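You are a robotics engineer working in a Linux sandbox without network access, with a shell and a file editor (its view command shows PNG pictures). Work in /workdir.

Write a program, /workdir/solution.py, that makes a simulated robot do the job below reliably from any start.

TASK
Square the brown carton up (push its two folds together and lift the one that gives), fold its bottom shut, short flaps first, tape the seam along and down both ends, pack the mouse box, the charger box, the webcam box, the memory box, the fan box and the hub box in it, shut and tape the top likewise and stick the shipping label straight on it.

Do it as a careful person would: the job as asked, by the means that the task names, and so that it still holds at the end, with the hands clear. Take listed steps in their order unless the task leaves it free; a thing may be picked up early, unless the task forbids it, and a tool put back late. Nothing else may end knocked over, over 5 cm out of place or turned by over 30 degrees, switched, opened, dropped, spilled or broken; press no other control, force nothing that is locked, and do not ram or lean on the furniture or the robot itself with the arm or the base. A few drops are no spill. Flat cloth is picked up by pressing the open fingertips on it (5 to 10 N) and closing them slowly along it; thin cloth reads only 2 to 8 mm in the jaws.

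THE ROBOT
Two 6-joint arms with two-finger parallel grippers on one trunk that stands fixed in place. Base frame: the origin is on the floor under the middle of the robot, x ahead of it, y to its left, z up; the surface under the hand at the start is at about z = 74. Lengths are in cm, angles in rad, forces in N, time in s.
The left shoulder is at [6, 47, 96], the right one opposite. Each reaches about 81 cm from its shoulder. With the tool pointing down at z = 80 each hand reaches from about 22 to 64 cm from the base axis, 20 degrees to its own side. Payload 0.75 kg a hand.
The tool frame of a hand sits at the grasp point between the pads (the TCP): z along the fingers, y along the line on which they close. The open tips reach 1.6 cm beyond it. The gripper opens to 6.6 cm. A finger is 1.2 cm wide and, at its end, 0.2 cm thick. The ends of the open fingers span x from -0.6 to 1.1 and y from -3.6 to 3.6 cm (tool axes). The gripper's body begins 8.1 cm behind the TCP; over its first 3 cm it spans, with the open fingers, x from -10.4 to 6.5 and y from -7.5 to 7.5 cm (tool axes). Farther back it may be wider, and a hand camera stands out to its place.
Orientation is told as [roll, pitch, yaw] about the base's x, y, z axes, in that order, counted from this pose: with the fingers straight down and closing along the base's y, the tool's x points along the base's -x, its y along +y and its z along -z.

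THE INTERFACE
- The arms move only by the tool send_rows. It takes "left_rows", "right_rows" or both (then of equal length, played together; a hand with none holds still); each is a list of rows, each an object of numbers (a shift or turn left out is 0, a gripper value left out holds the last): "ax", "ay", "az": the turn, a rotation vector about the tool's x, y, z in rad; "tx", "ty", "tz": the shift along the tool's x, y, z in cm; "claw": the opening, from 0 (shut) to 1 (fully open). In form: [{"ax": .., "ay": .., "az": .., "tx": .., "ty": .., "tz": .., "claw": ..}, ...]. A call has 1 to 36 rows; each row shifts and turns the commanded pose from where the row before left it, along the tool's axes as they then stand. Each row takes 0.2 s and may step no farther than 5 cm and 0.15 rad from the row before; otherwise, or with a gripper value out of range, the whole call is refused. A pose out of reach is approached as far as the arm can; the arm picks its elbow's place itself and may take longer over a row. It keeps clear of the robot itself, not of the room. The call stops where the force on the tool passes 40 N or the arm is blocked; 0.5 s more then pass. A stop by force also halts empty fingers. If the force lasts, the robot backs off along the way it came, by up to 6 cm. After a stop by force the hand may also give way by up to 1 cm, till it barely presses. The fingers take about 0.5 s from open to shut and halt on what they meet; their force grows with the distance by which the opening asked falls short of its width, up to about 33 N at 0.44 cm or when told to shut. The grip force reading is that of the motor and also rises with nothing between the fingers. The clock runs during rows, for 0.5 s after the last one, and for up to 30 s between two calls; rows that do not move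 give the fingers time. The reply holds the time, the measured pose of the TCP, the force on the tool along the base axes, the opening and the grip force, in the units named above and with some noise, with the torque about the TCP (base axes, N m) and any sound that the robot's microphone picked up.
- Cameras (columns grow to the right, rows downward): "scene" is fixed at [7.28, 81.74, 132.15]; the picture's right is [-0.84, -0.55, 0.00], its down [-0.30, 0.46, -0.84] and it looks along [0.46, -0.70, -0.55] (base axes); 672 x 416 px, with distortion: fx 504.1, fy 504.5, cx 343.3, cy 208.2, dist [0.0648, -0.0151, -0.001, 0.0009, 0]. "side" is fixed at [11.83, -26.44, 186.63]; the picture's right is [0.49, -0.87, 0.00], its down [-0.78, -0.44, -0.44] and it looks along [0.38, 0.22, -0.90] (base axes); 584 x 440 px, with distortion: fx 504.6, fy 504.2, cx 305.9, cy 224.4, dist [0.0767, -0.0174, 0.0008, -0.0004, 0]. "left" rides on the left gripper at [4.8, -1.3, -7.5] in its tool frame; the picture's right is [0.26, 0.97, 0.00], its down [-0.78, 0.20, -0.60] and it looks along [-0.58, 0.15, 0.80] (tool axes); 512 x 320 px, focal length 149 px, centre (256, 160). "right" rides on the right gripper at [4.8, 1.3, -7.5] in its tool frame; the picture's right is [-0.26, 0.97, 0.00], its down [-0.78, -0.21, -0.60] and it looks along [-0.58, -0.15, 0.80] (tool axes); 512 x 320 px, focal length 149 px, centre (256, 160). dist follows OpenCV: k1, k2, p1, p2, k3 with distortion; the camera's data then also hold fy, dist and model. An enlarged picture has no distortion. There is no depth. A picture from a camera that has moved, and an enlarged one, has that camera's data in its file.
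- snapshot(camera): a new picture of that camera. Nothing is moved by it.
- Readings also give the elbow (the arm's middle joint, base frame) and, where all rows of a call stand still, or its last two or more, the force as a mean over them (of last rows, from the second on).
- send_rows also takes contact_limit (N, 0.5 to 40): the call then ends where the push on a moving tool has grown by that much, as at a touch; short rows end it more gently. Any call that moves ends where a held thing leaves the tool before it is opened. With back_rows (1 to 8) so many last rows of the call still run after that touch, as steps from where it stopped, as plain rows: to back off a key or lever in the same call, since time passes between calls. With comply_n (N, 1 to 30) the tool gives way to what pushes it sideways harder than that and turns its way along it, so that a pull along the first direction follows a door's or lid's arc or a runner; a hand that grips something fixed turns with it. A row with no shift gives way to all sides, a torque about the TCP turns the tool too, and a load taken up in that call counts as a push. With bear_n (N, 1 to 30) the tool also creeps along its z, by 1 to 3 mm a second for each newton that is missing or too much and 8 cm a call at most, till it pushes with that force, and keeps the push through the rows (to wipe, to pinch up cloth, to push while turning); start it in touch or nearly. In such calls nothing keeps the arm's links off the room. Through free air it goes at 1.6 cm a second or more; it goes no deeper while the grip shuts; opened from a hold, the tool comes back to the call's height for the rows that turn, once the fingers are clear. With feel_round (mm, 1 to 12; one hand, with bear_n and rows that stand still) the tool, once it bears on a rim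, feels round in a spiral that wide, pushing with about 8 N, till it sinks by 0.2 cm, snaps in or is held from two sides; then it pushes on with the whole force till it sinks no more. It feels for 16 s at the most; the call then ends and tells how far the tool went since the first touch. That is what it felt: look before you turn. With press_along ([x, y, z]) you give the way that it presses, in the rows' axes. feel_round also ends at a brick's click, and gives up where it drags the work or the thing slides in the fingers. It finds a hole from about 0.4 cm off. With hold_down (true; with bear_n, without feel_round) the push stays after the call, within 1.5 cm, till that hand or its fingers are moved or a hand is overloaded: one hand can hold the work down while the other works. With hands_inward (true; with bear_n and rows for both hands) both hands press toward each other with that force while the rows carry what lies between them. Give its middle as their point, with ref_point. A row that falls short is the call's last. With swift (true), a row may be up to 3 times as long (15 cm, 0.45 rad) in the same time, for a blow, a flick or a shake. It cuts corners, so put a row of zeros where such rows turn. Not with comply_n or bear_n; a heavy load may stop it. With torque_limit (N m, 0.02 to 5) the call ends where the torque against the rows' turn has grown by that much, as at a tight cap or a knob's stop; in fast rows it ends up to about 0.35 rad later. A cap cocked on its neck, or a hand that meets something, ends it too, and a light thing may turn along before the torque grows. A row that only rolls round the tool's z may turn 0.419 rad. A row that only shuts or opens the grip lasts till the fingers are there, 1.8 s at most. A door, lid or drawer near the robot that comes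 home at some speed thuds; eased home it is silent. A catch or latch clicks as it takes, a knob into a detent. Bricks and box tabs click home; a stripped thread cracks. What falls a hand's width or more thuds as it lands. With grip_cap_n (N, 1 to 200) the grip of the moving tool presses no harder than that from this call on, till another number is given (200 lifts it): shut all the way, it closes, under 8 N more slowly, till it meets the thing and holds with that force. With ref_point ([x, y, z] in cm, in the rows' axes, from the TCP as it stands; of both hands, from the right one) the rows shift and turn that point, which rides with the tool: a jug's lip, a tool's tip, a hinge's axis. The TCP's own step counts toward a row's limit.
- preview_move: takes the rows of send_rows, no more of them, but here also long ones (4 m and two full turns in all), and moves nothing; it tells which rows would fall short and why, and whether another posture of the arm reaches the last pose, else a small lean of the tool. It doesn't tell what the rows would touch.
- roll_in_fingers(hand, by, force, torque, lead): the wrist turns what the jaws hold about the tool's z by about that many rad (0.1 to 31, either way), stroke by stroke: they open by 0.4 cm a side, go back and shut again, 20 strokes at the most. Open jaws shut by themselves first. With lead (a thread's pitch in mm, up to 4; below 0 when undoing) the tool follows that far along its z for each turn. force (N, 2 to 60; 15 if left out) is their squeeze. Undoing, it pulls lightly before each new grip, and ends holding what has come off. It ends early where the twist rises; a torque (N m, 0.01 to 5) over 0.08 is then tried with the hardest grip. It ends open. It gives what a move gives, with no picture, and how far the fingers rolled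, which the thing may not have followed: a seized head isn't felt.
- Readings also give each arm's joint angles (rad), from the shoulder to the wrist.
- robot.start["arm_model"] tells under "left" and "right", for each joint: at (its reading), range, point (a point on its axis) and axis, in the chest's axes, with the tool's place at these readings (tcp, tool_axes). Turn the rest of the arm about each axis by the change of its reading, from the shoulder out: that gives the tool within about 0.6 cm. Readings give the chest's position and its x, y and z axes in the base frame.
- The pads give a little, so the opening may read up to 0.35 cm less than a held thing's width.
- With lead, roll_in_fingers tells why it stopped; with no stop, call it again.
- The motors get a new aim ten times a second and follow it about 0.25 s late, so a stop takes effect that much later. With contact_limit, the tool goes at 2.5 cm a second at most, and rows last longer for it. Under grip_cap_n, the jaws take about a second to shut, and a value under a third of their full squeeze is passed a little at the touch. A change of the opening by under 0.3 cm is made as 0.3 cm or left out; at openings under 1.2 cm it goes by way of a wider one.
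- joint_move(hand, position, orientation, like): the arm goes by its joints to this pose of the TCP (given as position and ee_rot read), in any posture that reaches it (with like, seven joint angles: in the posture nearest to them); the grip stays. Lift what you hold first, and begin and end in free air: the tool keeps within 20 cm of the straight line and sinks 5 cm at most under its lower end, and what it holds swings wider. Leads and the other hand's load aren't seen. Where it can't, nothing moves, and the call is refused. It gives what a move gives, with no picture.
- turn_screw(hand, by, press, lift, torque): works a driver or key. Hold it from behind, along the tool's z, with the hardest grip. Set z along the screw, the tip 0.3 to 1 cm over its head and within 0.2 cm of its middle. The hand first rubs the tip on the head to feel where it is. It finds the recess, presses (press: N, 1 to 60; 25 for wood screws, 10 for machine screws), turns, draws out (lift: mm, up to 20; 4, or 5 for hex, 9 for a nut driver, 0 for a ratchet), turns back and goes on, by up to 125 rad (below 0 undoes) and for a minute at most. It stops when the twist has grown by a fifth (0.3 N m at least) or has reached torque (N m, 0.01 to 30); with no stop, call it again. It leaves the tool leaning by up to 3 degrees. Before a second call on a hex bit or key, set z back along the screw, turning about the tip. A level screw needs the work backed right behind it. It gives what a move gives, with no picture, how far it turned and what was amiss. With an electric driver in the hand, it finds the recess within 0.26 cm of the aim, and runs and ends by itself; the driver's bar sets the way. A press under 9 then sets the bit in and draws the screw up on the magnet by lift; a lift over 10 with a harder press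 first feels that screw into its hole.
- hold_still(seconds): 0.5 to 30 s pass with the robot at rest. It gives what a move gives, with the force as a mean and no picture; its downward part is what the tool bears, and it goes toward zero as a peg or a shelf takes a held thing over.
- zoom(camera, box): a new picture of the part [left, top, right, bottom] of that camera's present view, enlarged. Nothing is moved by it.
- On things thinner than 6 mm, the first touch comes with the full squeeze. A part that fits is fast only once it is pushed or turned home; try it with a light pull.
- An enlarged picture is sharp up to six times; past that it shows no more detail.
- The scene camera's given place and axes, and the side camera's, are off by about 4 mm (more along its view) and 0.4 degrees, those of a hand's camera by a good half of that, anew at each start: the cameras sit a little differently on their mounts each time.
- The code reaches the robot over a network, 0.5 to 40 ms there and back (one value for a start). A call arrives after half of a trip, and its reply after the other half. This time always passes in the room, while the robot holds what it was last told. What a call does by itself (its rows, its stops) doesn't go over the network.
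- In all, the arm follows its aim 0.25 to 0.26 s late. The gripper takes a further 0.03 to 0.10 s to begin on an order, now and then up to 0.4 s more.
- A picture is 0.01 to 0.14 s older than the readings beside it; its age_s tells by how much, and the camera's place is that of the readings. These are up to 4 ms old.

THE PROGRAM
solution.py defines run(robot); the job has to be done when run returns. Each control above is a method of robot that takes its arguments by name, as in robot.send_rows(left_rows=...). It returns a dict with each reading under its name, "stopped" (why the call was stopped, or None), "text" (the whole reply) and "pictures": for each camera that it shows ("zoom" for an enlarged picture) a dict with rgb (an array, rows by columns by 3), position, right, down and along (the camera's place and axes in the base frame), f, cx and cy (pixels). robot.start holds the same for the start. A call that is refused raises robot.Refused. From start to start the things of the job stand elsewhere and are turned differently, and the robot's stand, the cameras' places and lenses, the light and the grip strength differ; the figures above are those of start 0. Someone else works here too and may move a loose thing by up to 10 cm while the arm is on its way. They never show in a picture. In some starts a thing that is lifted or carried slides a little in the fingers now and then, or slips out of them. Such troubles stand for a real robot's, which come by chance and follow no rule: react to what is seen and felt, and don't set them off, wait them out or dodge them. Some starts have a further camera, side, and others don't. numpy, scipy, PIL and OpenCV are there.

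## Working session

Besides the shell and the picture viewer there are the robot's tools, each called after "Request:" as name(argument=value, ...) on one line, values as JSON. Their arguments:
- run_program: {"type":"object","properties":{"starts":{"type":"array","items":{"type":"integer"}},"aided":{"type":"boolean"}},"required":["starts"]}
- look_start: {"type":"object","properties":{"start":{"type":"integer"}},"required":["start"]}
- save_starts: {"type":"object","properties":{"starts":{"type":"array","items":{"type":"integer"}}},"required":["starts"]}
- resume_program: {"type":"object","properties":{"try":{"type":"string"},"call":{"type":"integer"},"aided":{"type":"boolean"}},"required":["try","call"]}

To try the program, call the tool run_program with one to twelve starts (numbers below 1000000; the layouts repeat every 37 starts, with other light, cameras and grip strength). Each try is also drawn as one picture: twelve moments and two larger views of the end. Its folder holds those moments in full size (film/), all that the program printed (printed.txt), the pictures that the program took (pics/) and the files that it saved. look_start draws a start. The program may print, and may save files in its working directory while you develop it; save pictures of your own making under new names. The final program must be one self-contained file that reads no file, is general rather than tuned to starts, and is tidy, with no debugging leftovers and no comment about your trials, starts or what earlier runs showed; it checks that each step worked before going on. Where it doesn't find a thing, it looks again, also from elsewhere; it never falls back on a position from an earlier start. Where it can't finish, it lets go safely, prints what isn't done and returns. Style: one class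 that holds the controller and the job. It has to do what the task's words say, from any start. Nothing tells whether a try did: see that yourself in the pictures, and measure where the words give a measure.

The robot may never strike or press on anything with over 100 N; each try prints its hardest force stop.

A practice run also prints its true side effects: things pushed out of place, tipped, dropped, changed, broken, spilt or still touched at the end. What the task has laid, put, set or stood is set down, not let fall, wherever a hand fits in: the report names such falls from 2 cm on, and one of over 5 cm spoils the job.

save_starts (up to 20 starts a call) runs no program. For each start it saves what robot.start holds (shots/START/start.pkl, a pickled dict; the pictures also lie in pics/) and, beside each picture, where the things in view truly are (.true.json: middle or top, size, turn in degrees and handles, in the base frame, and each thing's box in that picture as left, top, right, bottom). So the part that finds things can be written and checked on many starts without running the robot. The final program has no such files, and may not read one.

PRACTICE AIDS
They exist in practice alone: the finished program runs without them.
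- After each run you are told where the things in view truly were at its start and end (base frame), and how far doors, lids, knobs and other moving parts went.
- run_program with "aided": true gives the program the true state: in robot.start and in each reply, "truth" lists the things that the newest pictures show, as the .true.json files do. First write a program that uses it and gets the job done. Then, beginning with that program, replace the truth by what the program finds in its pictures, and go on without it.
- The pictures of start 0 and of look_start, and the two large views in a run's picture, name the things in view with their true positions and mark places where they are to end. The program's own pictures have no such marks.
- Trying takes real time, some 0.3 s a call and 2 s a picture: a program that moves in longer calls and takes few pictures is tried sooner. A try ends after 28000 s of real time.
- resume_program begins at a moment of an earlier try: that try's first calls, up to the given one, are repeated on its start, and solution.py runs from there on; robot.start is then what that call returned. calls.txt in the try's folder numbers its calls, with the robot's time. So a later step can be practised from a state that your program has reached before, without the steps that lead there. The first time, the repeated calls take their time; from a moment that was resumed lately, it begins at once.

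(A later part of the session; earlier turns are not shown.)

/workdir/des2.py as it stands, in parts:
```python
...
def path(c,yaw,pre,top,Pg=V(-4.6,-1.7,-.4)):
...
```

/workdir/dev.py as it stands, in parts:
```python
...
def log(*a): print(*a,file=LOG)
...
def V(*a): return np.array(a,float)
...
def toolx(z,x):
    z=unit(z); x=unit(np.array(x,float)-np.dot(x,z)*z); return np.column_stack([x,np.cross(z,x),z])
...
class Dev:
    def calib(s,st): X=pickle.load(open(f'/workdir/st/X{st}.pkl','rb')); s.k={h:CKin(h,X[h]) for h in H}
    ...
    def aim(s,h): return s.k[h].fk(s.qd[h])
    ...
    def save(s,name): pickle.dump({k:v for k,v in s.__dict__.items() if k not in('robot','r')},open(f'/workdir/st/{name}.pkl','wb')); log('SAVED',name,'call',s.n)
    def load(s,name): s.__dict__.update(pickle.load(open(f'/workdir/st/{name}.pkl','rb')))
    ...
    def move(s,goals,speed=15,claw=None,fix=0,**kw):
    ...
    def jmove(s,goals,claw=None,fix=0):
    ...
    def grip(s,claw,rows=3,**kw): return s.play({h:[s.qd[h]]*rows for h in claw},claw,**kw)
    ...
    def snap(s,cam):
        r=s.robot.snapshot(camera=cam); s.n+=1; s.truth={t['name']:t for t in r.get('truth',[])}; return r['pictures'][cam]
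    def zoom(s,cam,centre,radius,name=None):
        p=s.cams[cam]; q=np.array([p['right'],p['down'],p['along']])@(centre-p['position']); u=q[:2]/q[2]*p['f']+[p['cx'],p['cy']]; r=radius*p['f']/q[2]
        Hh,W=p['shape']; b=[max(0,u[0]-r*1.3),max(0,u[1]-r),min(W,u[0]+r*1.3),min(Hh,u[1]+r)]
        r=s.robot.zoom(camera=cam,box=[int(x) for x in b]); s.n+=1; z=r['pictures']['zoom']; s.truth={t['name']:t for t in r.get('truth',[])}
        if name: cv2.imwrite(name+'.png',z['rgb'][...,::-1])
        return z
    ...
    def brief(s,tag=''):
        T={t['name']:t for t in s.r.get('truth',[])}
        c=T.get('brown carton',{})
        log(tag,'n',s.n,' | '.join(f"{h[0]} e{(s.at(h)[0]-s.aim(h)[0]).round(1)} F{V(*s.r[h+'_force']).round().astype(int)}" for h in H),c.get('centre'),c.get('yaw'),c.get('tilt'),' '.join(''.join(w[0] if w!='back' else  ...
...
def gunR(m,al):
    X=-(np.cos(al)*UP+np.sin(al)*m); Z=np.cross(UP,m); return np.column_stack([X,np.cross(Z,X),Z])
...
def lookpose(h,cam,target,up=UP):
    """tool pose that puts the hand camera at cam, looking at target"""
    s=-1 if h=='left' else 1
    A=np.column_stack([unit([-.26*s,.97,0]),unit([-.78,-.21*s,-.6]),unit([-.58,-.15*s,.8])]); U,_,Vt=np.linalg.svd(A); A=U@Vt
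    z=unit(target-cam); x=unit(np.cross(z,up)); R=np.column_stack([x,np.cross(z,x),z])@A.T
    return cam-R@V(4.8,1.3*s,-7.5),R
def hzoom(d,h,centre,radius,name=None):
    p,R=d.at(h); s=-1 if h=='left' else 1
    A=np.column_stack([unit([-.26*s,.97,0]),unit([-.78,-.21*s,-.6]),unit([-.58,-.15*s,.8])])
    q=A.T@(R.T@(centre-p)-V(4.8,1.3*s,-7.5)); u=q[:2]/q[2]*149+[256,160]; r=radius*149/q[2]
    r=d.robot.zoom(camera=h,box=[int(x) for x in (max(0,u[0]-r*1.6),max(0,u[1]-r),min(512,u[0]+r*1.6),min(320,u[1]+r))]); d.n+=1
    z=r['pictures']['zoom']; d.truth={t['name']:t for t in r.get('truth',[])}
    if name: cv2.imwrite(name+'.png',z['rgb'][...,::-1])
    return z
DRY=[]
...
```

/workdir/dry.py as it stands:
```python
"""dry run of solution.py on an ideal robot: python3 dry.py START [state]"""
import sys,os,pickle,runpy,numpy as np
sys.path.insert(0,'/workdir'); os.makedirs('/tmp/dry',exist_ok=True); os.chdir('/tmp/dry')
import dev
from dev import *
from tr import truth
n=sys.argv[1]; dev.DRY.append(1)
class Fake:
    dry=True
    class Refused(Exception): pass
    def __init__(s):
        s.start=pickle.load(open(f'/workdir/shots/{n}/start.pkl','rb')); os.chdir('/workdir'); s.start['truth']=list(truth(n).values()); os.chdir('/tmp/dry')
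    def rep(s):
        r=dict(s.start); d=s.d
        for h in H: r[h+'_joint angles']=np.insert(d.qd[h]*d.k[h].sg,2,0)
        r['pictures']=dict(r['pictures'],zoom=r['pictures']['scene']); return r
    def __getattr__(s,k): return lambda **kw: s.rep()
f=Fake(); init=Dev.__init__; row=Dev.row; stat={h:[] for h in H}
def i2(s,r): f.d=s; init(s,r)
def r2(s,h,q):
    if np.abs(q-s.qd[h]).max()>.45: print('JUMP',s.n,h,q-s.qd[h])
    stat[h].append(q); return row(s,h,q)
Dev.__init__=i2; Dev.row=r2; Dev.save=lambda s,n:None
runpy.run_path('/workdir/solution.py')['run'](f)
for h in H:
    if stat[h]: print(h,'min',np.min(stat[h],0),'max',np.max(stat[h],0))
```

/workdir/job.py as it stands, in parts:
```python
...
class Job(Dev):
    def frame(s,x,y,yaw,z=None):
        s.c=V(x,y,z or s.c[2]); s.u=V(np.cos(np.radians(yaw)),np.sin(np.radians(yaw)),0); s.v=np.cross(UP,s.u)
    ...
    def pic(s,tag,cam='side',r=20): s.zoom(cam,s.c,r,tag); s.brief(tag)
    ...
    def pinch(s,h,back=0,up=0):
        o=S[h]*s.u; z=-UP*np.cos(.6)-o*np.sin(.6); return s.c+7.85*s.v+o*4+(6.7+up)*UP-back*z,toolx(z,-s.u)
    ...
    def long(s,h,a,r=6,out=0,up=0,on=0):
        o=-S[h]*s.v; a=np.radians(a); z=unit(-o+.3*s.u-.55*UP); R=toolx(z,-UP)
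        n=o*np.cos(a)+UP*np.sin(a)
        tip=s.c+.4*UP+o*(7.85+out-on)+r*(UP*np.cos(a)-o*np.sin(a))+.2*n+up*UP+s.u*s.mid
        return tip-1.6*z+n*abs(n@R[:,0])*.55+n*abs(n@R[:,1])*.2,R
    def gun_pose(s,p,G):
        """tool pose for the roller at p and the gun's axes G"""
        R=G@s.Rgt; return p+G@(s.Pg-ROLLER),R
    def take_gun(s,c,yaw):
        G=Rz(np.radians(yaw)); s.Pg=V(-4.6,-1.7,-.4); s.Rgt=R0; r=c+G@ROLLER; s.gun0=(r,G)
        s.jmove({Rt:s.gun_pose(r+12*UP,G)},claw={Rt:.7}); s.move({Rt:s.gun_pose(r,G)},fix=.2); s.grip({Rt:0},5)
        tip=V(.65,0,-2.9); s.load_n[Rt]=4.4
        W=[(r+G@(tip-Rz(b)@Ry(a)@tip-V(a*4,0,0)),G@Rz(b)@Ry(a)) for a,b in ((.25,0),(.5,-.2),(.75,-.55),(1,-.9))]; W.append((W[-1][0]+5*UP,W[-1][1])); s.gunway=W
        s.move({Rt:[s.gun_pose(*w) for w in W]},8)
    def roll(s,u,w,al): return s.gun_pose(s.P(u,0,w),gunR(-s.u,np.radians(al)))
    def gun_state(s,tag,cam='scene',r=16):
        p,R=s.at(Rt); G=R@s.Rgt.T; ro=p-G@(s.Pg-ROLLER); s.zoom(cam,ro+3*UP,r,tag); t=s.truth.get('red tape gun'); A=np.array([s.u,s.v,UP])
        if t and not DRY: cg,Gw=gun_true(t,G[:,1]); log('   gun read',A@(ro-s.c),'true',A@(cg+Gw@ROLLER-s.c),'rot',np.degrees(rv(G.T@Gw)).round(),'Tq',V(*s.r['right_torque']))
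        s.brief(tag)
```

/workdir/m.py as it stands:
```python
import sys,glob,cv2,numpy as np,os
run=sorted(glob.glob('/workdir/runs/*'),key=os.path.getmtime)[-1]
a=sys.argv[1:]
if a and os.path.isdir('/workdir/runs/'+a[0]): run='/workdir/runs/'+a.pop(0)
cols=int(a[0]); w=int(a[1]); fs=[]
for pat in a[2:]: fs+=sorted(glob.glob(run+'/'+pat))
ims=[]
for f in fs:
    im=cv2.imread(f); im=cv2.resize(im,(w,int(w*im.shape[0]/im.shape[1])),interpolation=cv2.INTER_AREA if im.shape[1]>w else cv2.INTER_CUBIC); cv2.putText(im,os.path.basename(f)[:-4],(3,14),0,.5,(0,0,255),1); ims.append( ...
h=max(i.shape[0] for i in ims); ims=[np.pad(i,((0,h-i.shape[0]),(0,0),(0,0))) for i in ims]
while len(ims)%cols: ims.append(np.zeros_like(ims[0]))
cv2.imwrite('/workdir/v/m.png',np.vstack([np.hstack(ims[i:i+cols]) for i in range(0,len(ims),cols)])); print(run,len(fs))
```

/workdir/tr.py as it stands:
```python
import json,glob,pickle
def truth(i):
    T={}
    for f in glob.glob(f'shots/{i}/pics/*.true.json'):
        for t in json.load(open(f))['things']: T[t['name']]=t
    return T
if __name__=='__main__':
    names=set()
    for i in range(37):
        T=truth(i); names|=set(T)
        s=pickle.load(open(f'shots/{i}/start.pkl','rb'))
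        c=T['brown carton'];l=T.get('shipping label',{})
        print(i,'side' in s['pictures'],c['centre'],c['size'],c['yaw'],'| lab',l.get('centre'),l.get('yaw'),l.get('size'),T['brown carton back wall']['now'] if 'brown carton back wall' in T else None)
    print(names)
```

Request:
resume_program(try="042_start4", call=177, aided=true)

```text
start 4: the program ran to its end; ended at 423 s after 26 calls; force stops 0; side effects: parcel back bottom is still touched; parcel gun is still touched; picture: runs/045_start4/film.png
truly, at the start (base frame, cm): brown carton middle [44.5, 1.3, 74.2], turned -91.0 degrees; mouse box middle [33.2, 18.3, 75.9], turned -71.0 degrees; brown carton inside top [40.0, 1.3, 82.3], turned -91.0 degrees; charger box middle [42.4, 34.0, 75.7], turned -69.0 degrees; webcam box middle [63.4, 16.1, 76.3], turned -46.0 degrees; memory box middle [45.3, 21.3, 75.0], turned 156.0 degrees; fan box middle [65.4, -11.1, 75.2], turned 79.0 degrees; hub box middle [55.2, 27.7, 75.2], turned -3.0 degrees; shipping label middle [64.2, -56.7, 81.5], turned -97.0 degrees; brown carton back bottom flap middle [35.2, -14.6, 75.1], turned to 0.0 degrees (shut 90.0, open 0.0); brown carton back wall middle [44.3, -14.7, 75.1], turned to 178.0 degrees (shut 90.0, open 0.0); brown carton front bottom flap middle [35.3, 1.4, 74.2], turned to 0.0 degrees (shut 90.0, open 0.0); brown carton left bottom flap middle [35.8, 4.4, 74.8], turned to 0.0 degrees (shut 90.0, open 0.0); brown carton left wall middle [44.5, 4.3, 74.8], turned to 2.0 degrees (shut 90.0, open 0.0); brown carton back top flap middle [53.4, -14.8, 75.1], turned to 0.0 degrees (shut 90.0, open 0.0); brown carton left top flap middle [53.3, 4.2, 74.8], turned to 0.0 degrees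 (shut 90.0, open 0.0)
truly, at the end (base frame, cm): brown carton middle [38.2, -16.4, 87.1], turned 4.0 degrees; mouse box middle [32.8, 18.7, 75.9], turned -70.0 degrees; brown carton inside top [37.7, -8.3, 91.6], turned 4.0 degrees; charger box middle [42.4, 34.0, 75.7], turned -69.0 degrees; webcam box middle [63.4, 16.2, 76.3], turned -47.0 degrees; memory box middle [45.3, 21.3, 75.0], turned 156.0 degrees; fan box middle [65.4, -11.1, 75.2], turned 79.0 degrees; hub box middle [55.2, 27.7, 75.2], turned -3.0 degrees; shipping label middle [64.2, -56.7, 81.5], turned -97.0 degrees; brown carton back bottom flap middle [37.8, -4.2, 92.2], turned to 90.3 degrees (shut 90.0, open 0.0); brown carton right bottom flap middle [45.0, -7.7, 91.8], turned to 90.0 degrees (shut 90.0, open 0.0); brown carton front bottom flap middle [38.0, -13.4, 94.8], turned to 49.8 degrees (shut 90.0, open 0.0); red tape gun middle [41.8, -7.2, 108.3], turned 3.0 degrees; brown carton left bottom flap middle [30.8, -8.9, 91.8], turned to 90.0 degrees (shut 90.0, open 0.0); brown carton back wall middle [37.5, -0.1, 87.1], turned to 91.5 degrees (shut 90.0, open 0.0); brown carton right wall middle [49.0, -7.5, 87.1], turned to 88.5 degrees (shut 90.0, open 0.0)
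truly, parts that move: brown carton back bottom flap turns from 90 (shut) to 0 (open) degrees: 0 at the start, -0.8 to 90.3 on the way, 90.3 at the end; brown carton back wall turns from 90 (shut) to 0 (open) degrees: 178 at the start, 90.1 to 178 on the way, 91.5 at the end; brown carton front bottom flap turns from 90 (shut) to 0 (open) degrees: 0 at the start, 0 to 90.2 on the way, 49.8 at the end; brown carton left bottom flap turns from 90 (shut) to 0 (open) degrees: 0 at the start, 0 to 94.7 on the way, 90 at the end; brown carton left wall turns from 90 (shut) to 0 (open) degrees: 2 at the start, 2 to 89.9 on the way, 89.9 at the end; brown carton back top flap turns from 90 (shut) to 0 (open) degrees: 0 at the start, 0 to 0.7 on the way, 0.6 at the end; brown carton left top flap turns from 90 (shut) to 0 (open) degrees: 0 at the start, 0 to 0.6 on the way, 0.6 at the end; brown carton right bottom flap turns from 90 (shut) to 0 (open) degrees: 0.1 at the start, 0.1 to 141.5 on the way, 90 at the end
```

```bash
cd /workdir && ./lg | cut -c1-220; python3 m.py 4 400 '[a-h].png'
```

```text
hold n 178 l e[ 0.3 -0.   1.4] F[-4  6  8] | r e[-0.2  0.  -0.1] F[ 5  3 -2] [39.1, -15.1, 86.7] -2.0 85 kbf=90 kw=90 fbf=90 lbf=90 lw=90 rbf=90 rw=90
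[39.3  -7.15 92.4 ]
   gun read [13.68  0.08 -0.46] true [13.55  0.67 -0.67] rot [-0.  2. -0.] Tq [-0.04  0.1   0.15]
0 n 188 l e[ 0.3 -0.3  1.4] F[-1  3  8] | r e[-0.  -0.1  0.5] F[-8 -4 -4] [39.1, -15.3, 86.7] -2.0 85 kbf=90 kw=90 fbf=90 lbf=90 lw=90 rbf=90
   gun read [13.37  0.16 -4.41] true [13.19  0.74 -4.76] rot [-0.  2. -0.] Tq [-0.14  0.11 -0.12]
a n 190 l e[ 0.3 -0.3  1.4] F[-1  4  8] | r e[-0.  -0.1  0.6] F[ 2  1 -1] [39.1, -15.3, 86.7] -2.0 85 kbf=90 kw=90 fbf=90 lbf=90 lw=90 rbf=90
SAVED t4 call 190
   gun read [12.74 -0.17 -5.11] true [12.51  0.32 -5.3 ] rot [-0.  2. -0.] Tq [ 0.02 -0.27  0.13]
b n 192 l e[ 0.2 -0.3  1.4] F[-1  3  9] | r e[ 0.5 -0.3 -0.1] F[12  4 -6] [39.1, -15.3, 86.7] -2.0 85 kbf=90 kw=90 fbf=90 lbf=90 lw=90 rbf=90
   gun read [12.69  0.01 -2.54] true [12.65  0.48 -2.73] rot [-0.  2. -0.] Tq [ 0.04 -0.17  0.11]
c n 194 l e[ 0.2 -0.3  1.4] F[-2  3  8] | r e[ 0.4 -0.1 -0. ] F[ 6  1 -8] [39.1, -15.3, 86.7] -2.0 85 kbf=90 kw=90 fbf=90 lbf=90 lw=90 rbf=90
   gun read [12.65 -0.12 -0.23] true [12.46  0.47 -0.41] rot [-0.  2. -0.] Tq [ 0.11 -0.29  0.05]
d n 196 l e[ 0.2 -0.3  1.4] F[-1  4  8] | r e[ 0.3 -0.1 -0.2] F[ 2  1 -7] [39.1, -15.3, 86.7] -2.0 85 kbf=90 kw=90 fbf=90 lbf=90 lw=90 rbf=90
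   gun read [11.82  0.03  1.23] true [11.79  0.44  0.98] rot [-0.  1. -0.] Tq [-0.03 -0.16  0.12]
e n 198 l e[ 0.2 -0.3  1.4] F[-1  4  8] | r e[ 0.4 -0.2  0.4] F[ 9  3 -3] [39.1, -15.3, 86.7] -2.0 85 kbf=90 kw=90 fbf=90 lbf=90 lw=90 rbf=90
   gun read [8.32 0.26 1.35] true [8.3  0.77 1.16] rot [0. 2. 0.] Tq [ 0.03 -0.08  0.14]
f n 200 l e[ 0.1 -0.4  1.2] F[-1  1  7] | r e[ 0.2 -0.1  0.5] F[ 7  3 -3] [38.2, -16.4, 87.1] 4.0 90 kbf=90 kw=92 fbf=51 lbf=90 rbf=90 rw=88
SAVED t5 call 200
   gun read [5.15 0.23 1.27] true [5.3  0.75 1.16] rot [0. 2. 0.] Tq [ 0.03 -0.03  0.13]
g n 202 l e[ 0.1 -0.4  1.2] F[-1  1  7] | r e[ 0.2 -0.   0.5] F[ 6  3 -2] [38.2, -16.4, 87.1] 4.0 90 kbf=90 kw=92 fbf=50 lbf=90 rbf=90 rw=88
h n 203 l e[ 0.1 -0.4  1.2] F[-1  1  7] | r e[ 0.2 -0.   0.5] F[ 6  3 -2] [38.2, -16.4, 87.1] 4.0 90 kbf=90 kw=92 fbf=50 lbf=90 rbf=90 rw=88
/workdir/runs/045_start4 8
```

View /workdir/v/m.png

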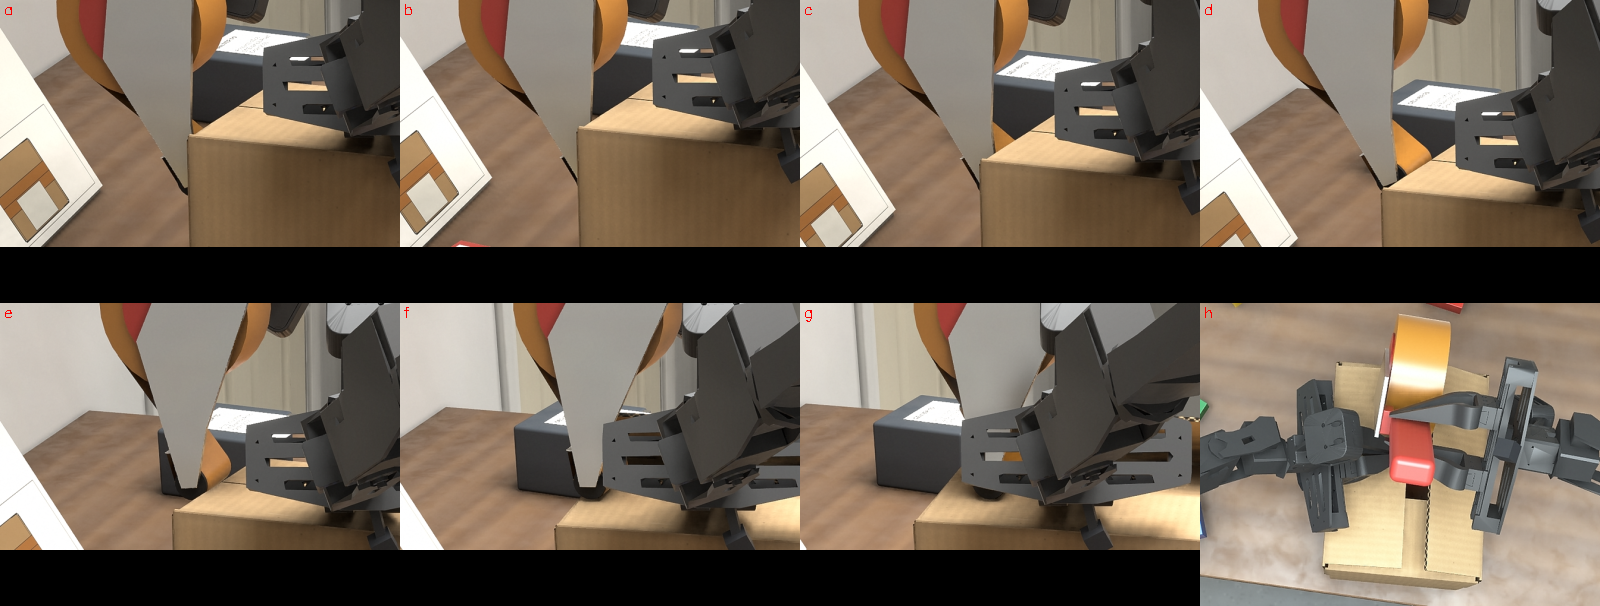

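```bash
cd /workdir && cat > solution.py <<'E'
import sys; sys.path.insert(0,'/workdir')
from job import *
def run(robot):
    d=Job(robot); d.load('t5'); d.calib(4)
    d.move({Rt:d.roll(8,8,30)},8); d.gun_state('a',r=12)
    d.move({Rt:d.gun_pose(V(42,-24,98),gunR(-d.u,.17))},10)
    p,R=d.aim(L); d.move({L:(p+V(0,12,10),R)})
    d.jmove({L:lookpose(L,V(62,12,98),V(50,-7,88))}); hzoom(d,L,V(49,-7,89),10,'b')
    hzoom(d,L,V(42,-24,104),10,'c')
E
python3 dry.py 4 2>&1 | tail -3
```

```text
RuntimeError: unreachable left (array([57.48,  4.91, 94.8 ]), array([[-0.1 , -0.85, -0.52],
       [ 0.32,  0.47, -0.82],
       [ 0.94, -0.25,  0.22]])) None
```

```bash
cd /workdir && sed -i 's/lookpose(L,V(62,12,98),V(50,-7,88))/(V(59,3,94),toolx([.3,-.8,-.5],[1,.3,0]))/' solution.py && python3 dry.py 4 2>&1 | tail -3
```

```text
left min [-0.86  0.13  1.08 -1.77  0.37  1.63] max [-0.51  0.79  1.89 -1.17  0.64  2.97]
right min [0.13 0.03 1.63 1.53 1.01 0.6 ] max [0.57 0.22 1.84 1.73 1.44 1.12]
```

Request:
resume_program(try="045_start4", call=200, aided=true)

```text
start 4: the program ran to its end; ended at 431 s after 7 calls; force stops 0; side effects: parcel gun is still touched; picture: runs/046_start4/film.png
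truly, at the start (base frame, cm): brown carton middle [44.5, 1.3, 74.2], turned -91.0 degrees; mouse box middle [33.2, 18.3, 75.9], turned -71.0 degrees; brown carton inside top [40.0, 1.3, 82.3], turned -91.0 degrees; charger box middle [42.4, 34.0, 75.7], turned -69.0 degrees; webcam box middle [63.4, 16.1, 76.3], turned -46.0 degrees; memory box middle [45.3, 21.3, 75.0], turned 156.0 degrees; fan box middle [65.4, -11.1, 75.2], turned 79.0 degrees; hub box middle [55.2, 27.7, 75.2], turned -3.0 degrees; shipping label middle [64.2, -56.7, 81.5], turned -97.0 degrees; brown carton back bottom flap middle [35.2, -14.6, 75.1], turned to 0.0 degrees (shut 90.0, open 0.0); brown carton back wall middle [44.3, -14.7, 75.1], turned to 178.0 degrees (shut 90.0, open 0.0); brown carton front bottom flap middle [35.3, 1.4, 74.2], turned to 0.0 degrees (shut 90.0, open 0.0); brown carton left bottom flap middle [35.8, 4.4, 74.8], turned to 0.0 degrees (shut 90.0, open 0.0); brown carton left wall middle [44.5, 4.3, 74.8], turned to 2.0 degrees (shut 90.0, open 0.0); brown carton back top flap middle [53.4, -14.8, 75.1], turned to 0.0 degrees (shut 90.0, open 0.0); brown carton left top flap middle [53.3, 4.2, 74.8], turned to 0.0 degrees (shut 90.0, open 0.0)
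truly, at the end (base frame, cm): brown carton middle [38.2, -16.2, 87.1], turned 4.0 degrees; mouse box middle [32.8, 18.7, 75.9], turned -70.0 degrees; brown carton inside top [37.6, -8.1, 91.6], turned 4.0 degrees; charger box middle [42.4, 34.0, 75.7], turned -69.0 degrees; webcam box middle [63.4, 16.2, 76.3], turned -47.0 degrees; memory box middle [45.3, 21.3, 75.0], turned 156.0 degrees; fan box middle [65.4, -11.1, 75.2], turned 79.0 degrees; hub box middle [55.2, 27.7, 75.2], turned -3.0 degrees; shipping label middle [64.2, -56.7, 81.5], turned -97.0 degrees; red tape gun middle [44.4, -24.1, 112.5], turned 13.0 degrees; brown carton right wall middle [49.0, -7.2, 87.1], turned to 88.5 degrees (shut 90.0, open 0.0); brown carton right bottom flap middle [44.9, -7.4, 91.9], turned to 88.4 degrees (shut 90.0, open 0.0); brown carton right top flap middle [49.0, -7.2, 78.4], turned to 0.0 degrees (shut 90.0, open 0.0); brown carton back bottom flap middle [37.7, -3.1, 94.6], turned to 53.3 degrees (shut 90.0, open 0.0); brown carton back wall middle [37.5, 0.1, 87.1], turned to 91.5 degrees (shut 90.0, open 0.0); brown carton front bottom flap middle [38.0, -13.2, 94.9], turned to 48.8 degrees (shut 90.0, open 0.0)
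truly, parts that move: brown carton back bottom flap turns from 90 (shut) to 0 (open) degrees: 0 at the start, 0 to 90.3 on the way, 53.3 at the end; brown carton back wall turns from 90 (shut) to 0 (open) degrees: 178 at the start, 90.1 to 178 on the way, 91.5 at the end; brown carton front bottom flap turns from 90 (shut) to 0 (open) degrees: 0 at the start, 0 to 90.2 on the way, 48.8 at the end; brown carton left bottom flap turns from 90 (shut) to 0 (open) degrees: 0 at the start, 0 to 90 on the way, 88.3 at the end; brown carton left wall turns from 90 (shut) to 0 (open) degrees: 2 at the start, 2 to 89.9 on the way, 89.9 at the end; brown carton back top flap turns from 90 (shut) to 0 (open) degrees: 0 at the start, 0 to 0 on the way, 0 at the end; brown carton left top flap turns from 90 (shut) to 0 (open) degrees: 0 at the start, 0 to 0 on the way, 0 at the end; brown carton right bottom flap turns from 90 (shut) to 0 (open) degrees: 90 at the start, 88.4 to 90 on the way, 88.4 at the end
```

```bash
cd /workdir && ./lg | cut -c1-220; python3 m.py 3 520 '[a-h].png'
```

```text
   gun read [7.81 0.22 7.86] true [7.86 0.85 7.58] rot [-0.  2. -0.] Tq [0.09 0.25 0.08]
a n 202 l e[ 0.1 -0.4  1.2] F[-1  1  8] | r e[0.2 0.1 0. ] F[ 1  1 -7] [38.2, -16.4, 87.1] 4.0 90 kbf=90 kw=92 fbf=49 lbf=90 rbf=90 rw=88
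/workdir/runs/046_start4 3
```

View /workdir/v/m.png

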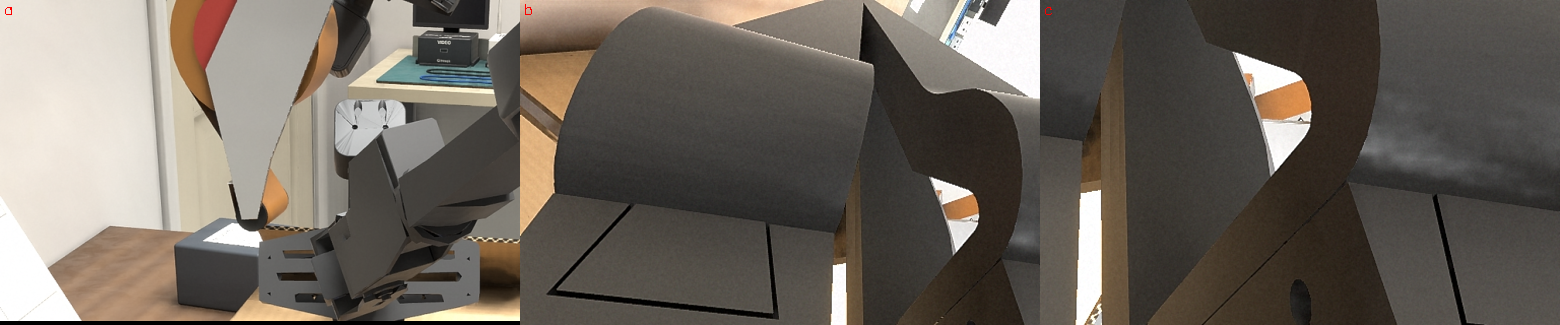

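```bash
cd /workdir && cat > solution.py <<'E'
import sys; sys.path.insert(0,'/workdir')
from job import *
def run(robot):
    d=Job(robot); d.load('t5'); d.calib(4)
    d.move({Rt:d.roll(8,8,30)},8)
    d.move({Rt:d.gun_pose(V(42,-24,98),gunR(-d.u,.17))},10)
    p,R=d.aim(L); d.move({L:(p+V(0,12,10),R)})
    d.jmove({L:(V(60,1,94),toolx([.25,-.85,-.45],[-1,0,0]))}); hzoom(d,L,V(49,-7,89),10,'b')
    cv2.imwrite('c.png',d.snap('left')['rgb'][...,::-1])
    d.move({Rt:d.gun_pose(V(35,-24,104),Rz(-1.2)@Ry(1.1))},10); d.zoom('side',V(35,-24,106),6,'d')
E
python3 dry.py 4 2>&1 | tail -3
```

```text
left min [-0.86  0.13  0.9  -1.77  0.37 -0.05] max [-0.51  0.9   1.89 -1.21  0.72  1.9 ]
right min [0.13 0.02 1.32 1.01 1.01 0.6 ] max [0.57 0.22 1.84 1.73 1.59 1.75]
```

Request:
resume_program(try="045_start4", call=200, aided=true)

```text
start 4: the program ran to its end; ended at 432 s after 8 calls; force stops 0; side effects: parcel gun is still touched; picture: runs/047_start4/film.png
truly, at the start (base frame, cm): brown carton middle [44.5, 1.3, 74.2], turned -91.0 degrees; mouse box middle [33.2, 18.3, 75.9], turned -71.0 degrees; brown carton inside top [40.0, 1.3, 82.3], turned -91.0 degrees; charger box middle [42.4, 34.0, 75.7], turned -69.0 degrees; webcam box middle [63.4, 16.1, 76.3], turned -46.0 degrees; memory box middle [45.3, 21.3, 75.0], turned 156.0 degrees; fan box middle [65.4, -11.1, 75.2], turned 79.0 degrees; hub box middle [55.2, 27.7, 75.2], turned -3.0 degrees; shipping label middle [64.2, -56.7, 81.5], turned -97.0 degrees; brown carton back bottom flap middle [35.2, -14.6, 75.1], turned to 0.0 degrees (shut 90.0, open 0.0); brown carton back wall middle [44.3, -14.7, 75.1], turned to 178.0 degrees (shut 90.0, open 0.0); brown carton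 front bottom flap middle [35.3, 1.4, 74.2], turned to 0.0 degrees (shut 90.0, open 0.0); brown carton left bottom flap middle [35.8, 4.4, 74.8], turned to 0.0 degrees (shut 90.0, open 0.0); brown carton left wall middle [44.5, 4.3, 74.8], turned to 2.0 degrees (shut 90.0, open 0.0); brown carton back top flap middle [53.4, -14.8, 75.1], turned to 0.0 degrees (shut 90.0, open 0.0); brown carton left top flap middle [53.3, 4.2, 74.8], turned to 0.0 degrees (shut 90.0, open 0.0)
truly, at the end (base frame, cm): mouse box middle [32.8, 18.7, 75.9], turned -70.0 degrees; brown carton inside top [37.6, -8.1, 91.6], turned 4.0 degrees; charger box middle [42.4, 34.0, 75.7], turned -69.0 degrees; webcam box middle [63.4, 16.2, 76.3], turned -47.0 degrees; memory box middle [45.3, 21.3, 75.0], turned 156.0 degrees; fan box middle [65.4, -11.1, 75.2], turned 79.0 degrees; hub box middle [55.2, 27.7, 75.2], turned -3.0 degrees; shipping label middle [64.2, -56.7, 81.5], turned -97.0 degrees; red tape gun middle [37.1, -16.1, 116.5], turned -69.0 degrees; brown carton right wall middle [49.0, -7.3, 87.1], turned to 88.5 degrees (shut 90.0, open 0.0); brown carton right bottom flap middle [44.9, -7.5, 91.9], turned to 88.4 degrees (shut 90.0, open 0.0); brown carton right top flap middle [49.0, -7.3, 78.4], turned to 0.0 degrees (shut 90.0, open 0.0); brown carton back bottom flap middle [37.7, -3.1, 94.6], turned to 53.3 degrees (shut 90.0, open 0.0); brown carton back wall middle [37.5, 0.1, 87.1], turned to 91.5 degrees (shut 90.0, open 0.0); brown carton front bottom flap middle [38.0, -13.2, 94.9], turned to 48.8 degrees (shut 90.0, open 0.0); carton leaflet middle [81.6, -10.2, 87.3], turned -88.0 degrees
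truly, parts that move: brown carton back bottom flap turns from 90 (shut) to 0 (open) degrees: 0 at the start, 0 to 90.3 on the way, 53.3 at the end; brown carton back wall turns from 90 (shut) to 0 (open) degrees: 178 at the start, 91.5 to 178 on the way, 91.5 at the end; brown carton front bottom flap turns from 90 (shut) to 0 (open) degrees: 0 at the start, 0 to 51.4 on the way, 48.8 at the end; brown carton left bottom flap turns from 90 (shut) to 0 (open) degrees: 0 at the start, 0 to 90 on the way, 88.3 at the end; brown carton left wall turns from 90 (shut) to 0 (open) degrees: 2 at the start, 2 to 2 on the way, 2 at the end; brown carton back top flap turns from 90 (shut) to 0 (open) degrees: 0 at the start, 0 to 0 on the way, 0 at the end; brown carton left top flap turns from 90 (shut) to 0 (open) degrees: 0 at the start, 0 to 0 on the way, 0 at the end; brown carton right bottom flap turns from 90 (shut) to 0 (open) degrees: 90 at the start, 88.4 to 90 on the way, 88.4 at the end
```

```bash
cd /workdir && ./lg | cut -c1-220; python3 m.py 3 520 '[a-h].png'
```

```text
/workdir/runs/047_start4 3
```

View /workdir/v/m.png

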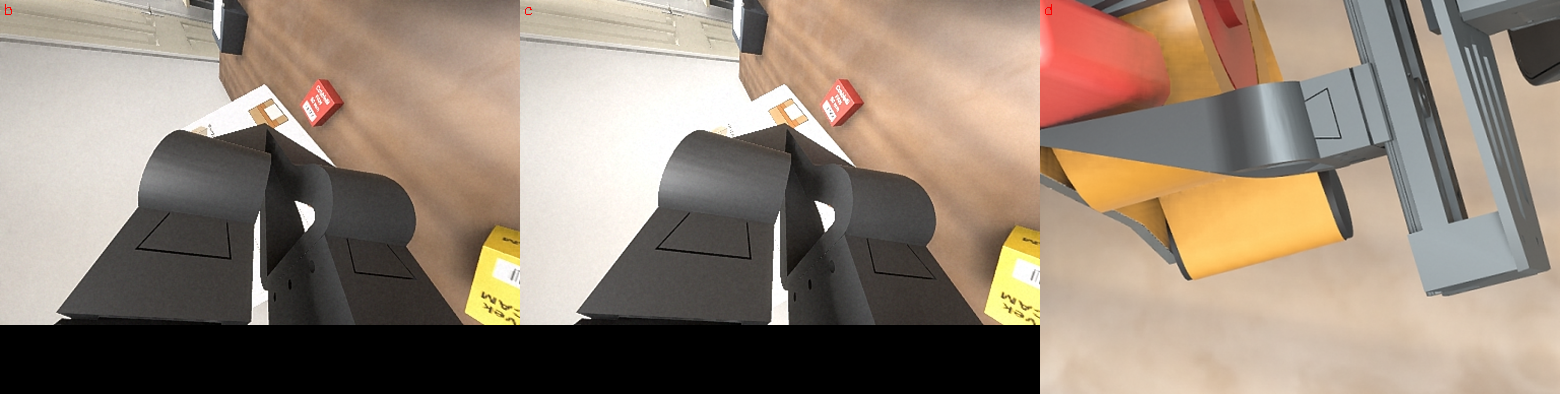

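```bash
cd /workdir
cat >> job.py <<'E'
    def locate(s,z=None):
        s.zoom('side',s.c,20)
        if not DRY:
            T=s.truth; t=T['brown carton inside']; s.frame(t['centre'][0] if 'centre' in t else t['top'][0],t['centre'][1] if 'centre' in t else t['top'][1],t['yaw'],z); log('frame',s.c,t['yaw'])
    def close_long(s):
        def lg(h,*a,**k): s.mid=-1. if h==Rt else .5; return s.long(h,*a,**k)
        s.jmove({h:lg(h,0,out=4,up=8) for h in H},claw={L:0})
        s.move({h:lg(h,0,6.3,out=1.5) for h in H},fix=.2)
        s.move({h:[lg(h,a,6.3) for a in (0,15,30,45,60,75,90)] for h in H},6); s.brief('l1')
        s.move({Rt:lg(Rt,90,6.3,up=-1.2)},3); s.grip({L:0},10); s.brief('l2')
        s.move({L:[lg(L,90,6.3,on=1.5,up=.3),lg(L,90,6.3,on=3.7,up=.3),lg(L,90,6.3,on=3.7,up=-1.1)]},3); s.brief('l3')
        s.move({Rt:[lg(Rt,90,6.3,up=3),lg(Rt,90,4.5,up=8,out=12)]}); s.pic('l4')
E
python3 -c "
from tr import truth
print(truth('4')['brown carton inside'])"
cat > solution.py <<'E'
import sys; sys.path.insert(0,'/workdir')
from job import *
def run(robot):
    d=Job(robot); d.load('t2'); d.calib(4)
    d.jmove({Rt:(V(35,-30,110),d.aim(Rt)[1])})
    W=[d.pinch(L,0,1.5)]
    for f in (.33,.66,1): d.frame(39-f*.5,-2.6-9*f,-95+92*f); W.append(d.pinch(L,0,1.5))
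    d.move({L:W+[d.pinch(L)]},8); d.grip({L:.7}); d.move({L:d.pinch(L,10)}); d.locate()
    d.close_long(); d.save('t3')
    d.take_gun(V(42.6,-42.5,76.9),-3); d.locate(92.4)
    d.move({Rt:[d.gun_pose(V(52,-26,92),gunR(-d.u,.17)),d.roll(13.8,3,10)]},10,fix=.2); d.gun_state('0',r=9); d.save('t4')
    d.move({Rt:d.roll(9.5,2,25)},6)
    d.move({Rt:d.roll(9.5,.2,25)},2); d.gun_state('a',r=9)
    d.move({Rt:d.roll(7,.2,25)},2); d.gun_state('b',r=9)
    d.move({Rt:d.roll(7,.2,40)},2); d.gun_state('c',r=9)
    d.move({Rt:d.roll(6,-.5,40)},2); d.gun_state('d',r=9); d.pic('e',r=12)
    d.move({Rt:d.roll(6,5,40)},4); d.gun_state('f',r=9); d.pic('g',r=12)
E
python3 dry.py 4 2>&1 | tail -3
```

```text
{'name': 'brown carton inside', 'top': [40.0, 1.3, 82.3], 'size': [20.8, 14.8], 'yaw': -91.0}
left min [-1.32  0.16  0.78 -1.65  0.29 -1.28] max [-0.67  0.72  1.75  0.5   1.52  1.75]
right min [-0.08 -0.38  0.97 -0.09  0.56 -2.4 ] max [0.72 0.84 2.36 1.92 2.04 1.18]
```

Request:
resume_program(try="042_start4", call=163, aided=true)

```text
start 4: the program ran to its end; ended at 424 s after 34 calls; force stops 0; side effects: parcel back is still touched; parcel back bottom is still touched; parcel gun is still touched; picture: runs/048_start4/film.png
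truly, at the start (base frame, cm): brown carton middle [44.5, 1.3, 74.2], turned -91.0 degrees; mouse box middle [33.2, 18.3, 75.9], turned -71.0 degrees; brown carton inside top [40.0, 1.3, 82.3], turned -91.0 degrees; charger box middle [42.4, 34.0, 75.7], turned -69.0 degrees; webcam box middle [63.4, 16.1, 76.3], turned -46.0 degrees; memory box middle [45.3, 21.3, 75.0], turned 156.0 degrees; fan box middle [65.4, -11.1, 75.2], turned 79.0 degrees; hub box middle [55.2, 27.7, 75.2], turned -3.0 degrees; shipping label middle [64.2, -56.7, 81.5], turned -97.0 degrees; brown carton back bottom flap middle [35.2, -14.6, 75.1], turned to 0.0 degrees (shut 90.0, open 0.0); brown carton back wall middle [44.3, -14.7, 75.1], turned to 178.0 degrees (shut 90.0, open 0.0); brown carton front bottom flap middle [35.3, 1.4, 74.2], turned to 0.0 degrees (shut 90.0, open 0.0); brown carton left bottom flap middle [35.8, 4.4, 74.8], turned to 0.0 degrees (shut 90.0, open 0.0); brown carton left wall middle [44.5, 4.3, 74.8], turned to 2.0 degrees (shut 90.0, open 0.0); brown carton back top flap middle [53.4, -14.8, 75.1], turned to 0.0 degrees (shut 90.0, open 0.0); brown carton left top flap middle [53.3, 4.2, 74.8], turned to 0.0 degrees (shut 90.0, open 0.0)
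truly, at the end (base frame, cm): brown carton middle [37.1, -20.3, 87.1], turned -9.0 degrees; mouse box middle [32.8, 18.7, 75.9], turned -70.0 degrees; brown carton inside top [38.5, -12.2, 91.6], turned -9.0 degrees; charger box middle [42.4, 34.0, 75.7], turned -69.0 degrees; webcam box middle [63.4, 16.2, 76.3], turned -47.0 degrees; memory box middle [45.3, 21.3, 75.0], turned 156.0 degrees; fan box middle [65.4, -11.1, 75.2], turned 79.0 degrees; hub box middle [55.2, 27.7, 75.2], turned -3.0 degrees; shipping label middle [64.2, -56.7, 81.5], turned -97.0 degrees; brown carton front bottom flap middle [37.8, -16.3, 92.2], turned to 89.7 degrees (shut 90.0, open 0.0); brown carton back bottom flap middle [39.1, -8.1, 92.3], turned to 89.2 degrees (shut 90.0, open 0.0); brown carton left bottom flap middle [31.4, -11.1, 91.8], turned to 89.7 degrees (shut 90.0, open 0.0); red tape gun middle [39.3, -12.3, 111.0], turned -6.0 degrees; brown carton right bottom flap middle [45.5, -13.4, 91.8], turned to 89.7 degrees (shut 90.0, open 0.0); brown carton back wall middle [39.8, -4.1, 87.1], turned to 90.0 degrees (shut 90.0, open 0.0); brown carton left wall middle [27.4, -10.4, 87.1], turned to 90.0 degrees (shut 90.0, open 0.0)
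truly, parts that move: brown carton back bottom flap turns from 90 (shut) to 0 (open) degrees: 0 at the start, -0.8 to 89.2 on the way, 89.2 at the end; brown carton back wall turns from 90 (shut) to 0 (open) degrees: 178 at the start, 89.9 to 178 on the way, 90 at the end; brown carton front bottom flap turns from 90 (shut) to 0 (open) degrees: 0 at the start, 0 to 90.3 on the way, 89.7 at the end; brown carton left bottom flap turns from 90 (shut) to 0 (open) degrees: 0 at the start, 0 to 94.7 on the way, 89.7 at the end; brown carton left wall turns from 90 (shut) to 0 (open) degrees: 2 at the start, 2 to 90.1 on the way, 90 at the end; brown carton back top flap turns from 90 (shut) to 0 (open) degrees: 0 at the start, 0 to 0.7 on the way, 0.6 at the end; brown carton left top flap turns from 90 (shut) to 0 (open) degrees: 0 at the start, 0 to 0.6 on the way, 0.6 at the end; brown carton right bottom flap turns from 90 (shut) to 0 (open) degrees: 0.1 at the start, 0.1 to 141.5 on the way, 89.7 at the end
```

```bash
cd /workdir && ./lg | cut -c1-220; python3 m.py 4 400 l4.png '[a-h].png'
```

```text
frame [ 37.9 -11.8  91.8] -3.0
l1 n 171 l e[ 0.2 -0.1  1. ] F[-3  6  5] | r e[0.2 0.1 0.7] F[1 1 6] [37.2, -19.8, 87.1] -9.0 90 kbf=84 kw=90 fbf=88 lbf=90 lw=90 rbf=90 rw=90
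l2 n 173 l e[ 0.2 -0.2  0.9] F[-2  5  4] | r e[0.3 0.4 1.6] F[ 1  1 15] [37.2, -19.8, 87.1] -9.0 90 kbf=84 kw=90 fbf=90 lbf=90 lw=90 rbf=90 rw=90
l3 n 174 l e[ 0.1 -0.1  1.6] F[-2  3 12] | r e[0.3 0.3 1.5] F[ 0  0 14] [37.1, -20.3, 87.1] -9.0 90 kbf=84 kw=90 fbf=90 lbf=90 lw=90 rbf=90 rw=90
l4 n 176 l e[ 0.  -0.2  1.6] F[-2  3 14] | r e[-0.   0.3 -0. ] F[4 1 0] [37.1, -20.3, 87.1] -9.0 90 kbf=84 kw=90 fbf=87 lbf=90 lw=90 rbf=90 rw=90
SAVED t3 call 176
frame [ 38.4 -12.3  92.4] -9.0
   gun read [14.1   0.07  3.06] true [14.1   0.5   2.76] rot [0. 2. 0.] Tq [0.06 0.13 0.11]
0 n 184 l e[ 0.  -0.2  1.7] F[-1  1 13] | r e[ 0.1 -0.   0.1] F[-5 -2 -4] [37.1, -20.3, 87.1] -9.0 90 kbf=84 kw=90 fbf=87 lbf=90 lw=90 rbf=90
SAVED t4 call 184
   gun read [9.83 0.48 1.79] true [9.88 0.99 1.42] rot [0. 2. 0.] Tq [-0.14 -0.11 -0.07]
a n 187 l e[ 0.  -0.2  1.6] F[ 0  2 10] | r e[-0.1 -0.1  1.5] F[1 0 6] [37.1, -20.3, 87.1] -9.0 90 kbf=88 kw=90 fbf=89 lbf=90 lw=90 rbf=90
   gun read [7.76 0.34 1.66] true [7.9  0.84 1.34] rot [0. 2. 0.] Tq [-0.02 -0.27  0.13]
b n 189 l e[ 0.  -0.2  1.6] F[-1  1 12] | r e[ 0.1 -0.2  1.3] F[6 2 2] [37.1, -20.3, 87.1] -9.0 90 kbf=89 kw=90 fbf=90 lbf=90 lw=90 rbf=90
   gun read [7.43 0.39 1.62] true [7.63 0.89 1.29] rot [0. 2. 0.] Tq [ 0.07 -0.29  0.11]
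c n 191 l e[ 0.  -0.2  1.6] F[ 0  2 13] | r e[ 0.  -0.1  1.2] F[5 3 0] [37.1, -20.3, 87.1] -9.0 90 kbf=89 kw=90 fbf=90 lbf=90 lw=90 rbf=90
   gun read [7.11 0.28 1.52] true [7.4  0.65 1.28] rot [0. 2. 1.] Tq [ 0.   -0.56  0.18]
d n 193 l e[ 0.  -0.2  1.6] F[-1  2 13] | r e[ 0.3 -0.2  1.6] F[7 1 2] [37.1, -20.3, 87.1] -9.0 90 kbf=89 kw=90 fbf=90 lbf=90 lw=90 rbf=90
e n 194 l e[ 0.  -0.2  1.6] F[-1  2 13] | r e[ 0.3 -0.2  1.6] F[7 1 2] [37.1, -20.3, 87.1] -9.0 90 kbf=89 kw=90 fbf=90 lbf=90 lw=90 rbf=90
   gun read [5.78 0.24 4.83] true [5.9  0.63 4.45] rot [0. 2. 0.] Tq [0.15 0.25 0.02]
f n 196 l e[ 0.1 -0.1  1.7] F[-1  3 13] | r e[ 0.1  0.1 -0. ] F[ 1  0 -8] [37.1, -20.3, 87.1] -9.0 90 kbf=89 kw=90 fbf=90 lbf=90 lw=90 rbf=90
g n 197 l e[ 0.1 -0.1  1.7] F[-1  3 13] | r e[ 0.1  0.1 -0. ] F[ 1  0 -8] [37.1, -20.3, 87.1] -9.0 90 kbf=89 kw=90 fbf=90 lbf=90 lw=90 rbf=90
/workdir/runs/048_start4 8
```

View /workdir/v/m.png

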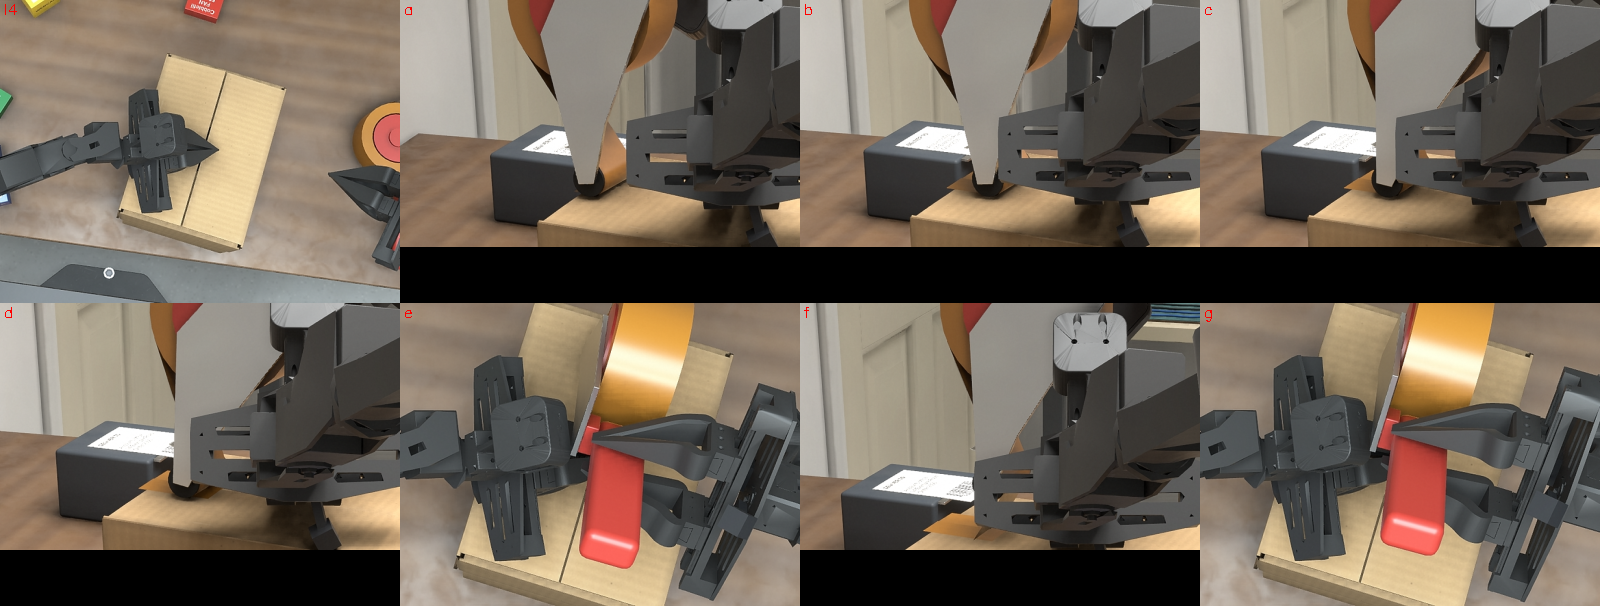

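```bash
cd /workdir && python3 m.py 2 760 b.png f.png
```

```text
/workdir/runs/048_start4 2
```

View /workdir/v/m.png

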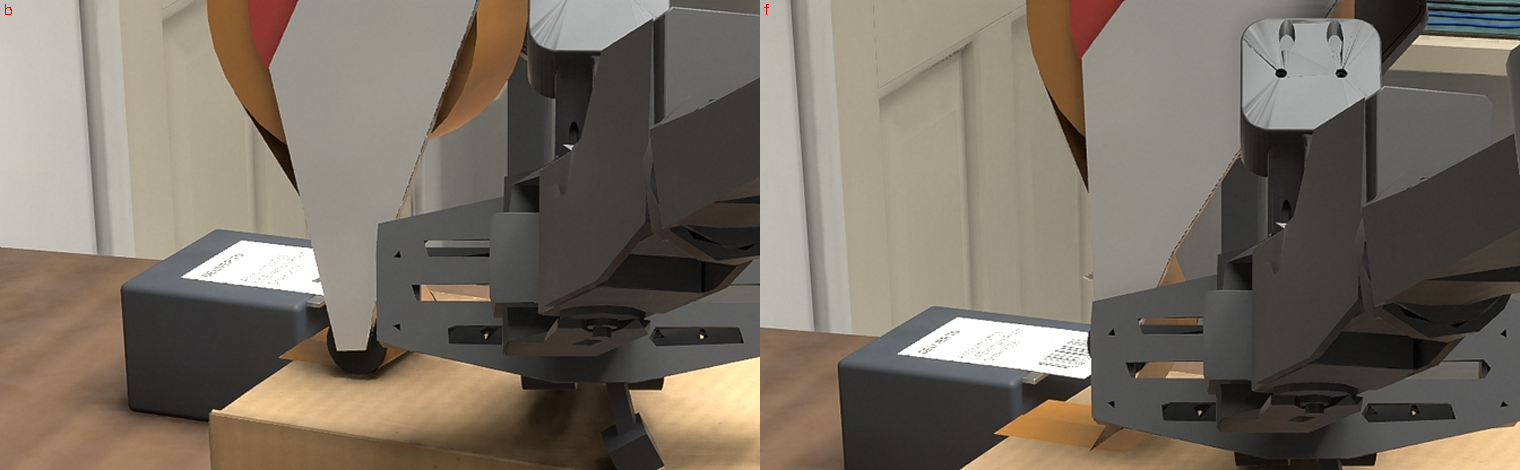

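```bash
cd /workdir
cat > solution.py <<'E'
import sys; sys.path.insert(0,'/workdir')
from job import *
def run(robot):
    d=Job(robot); d.load('t4'); d.calib(4)
    for i,(u,al) in enumerate(((11.8,10),(11.2,5),(10.4,0))):
        d.move({Rt:[d.roll(13.8,0,al),d.roll(13.3,-5.5,al)]},6)
        d.move({Rt:d.roll(u,-5.5,al)},2); d.move({Rt:d.roll(u,-3,al)},2); d.gun_state('a%d'%i,r=9); log(d.r['right_width'])
        d.move({Rt:[d.roll(13.5,-3,al),d.roll(13.5,4,al)]},6); d.gun_state('b%d'%i,r=9)
E
python3 dry.py 4 2>&1 | tail -3
```

```text
right min [0.3  0.34 1.31 1.57 1.12 0.83] max [0.35 0.54 1.7  1.75 1.18 1.39]
```

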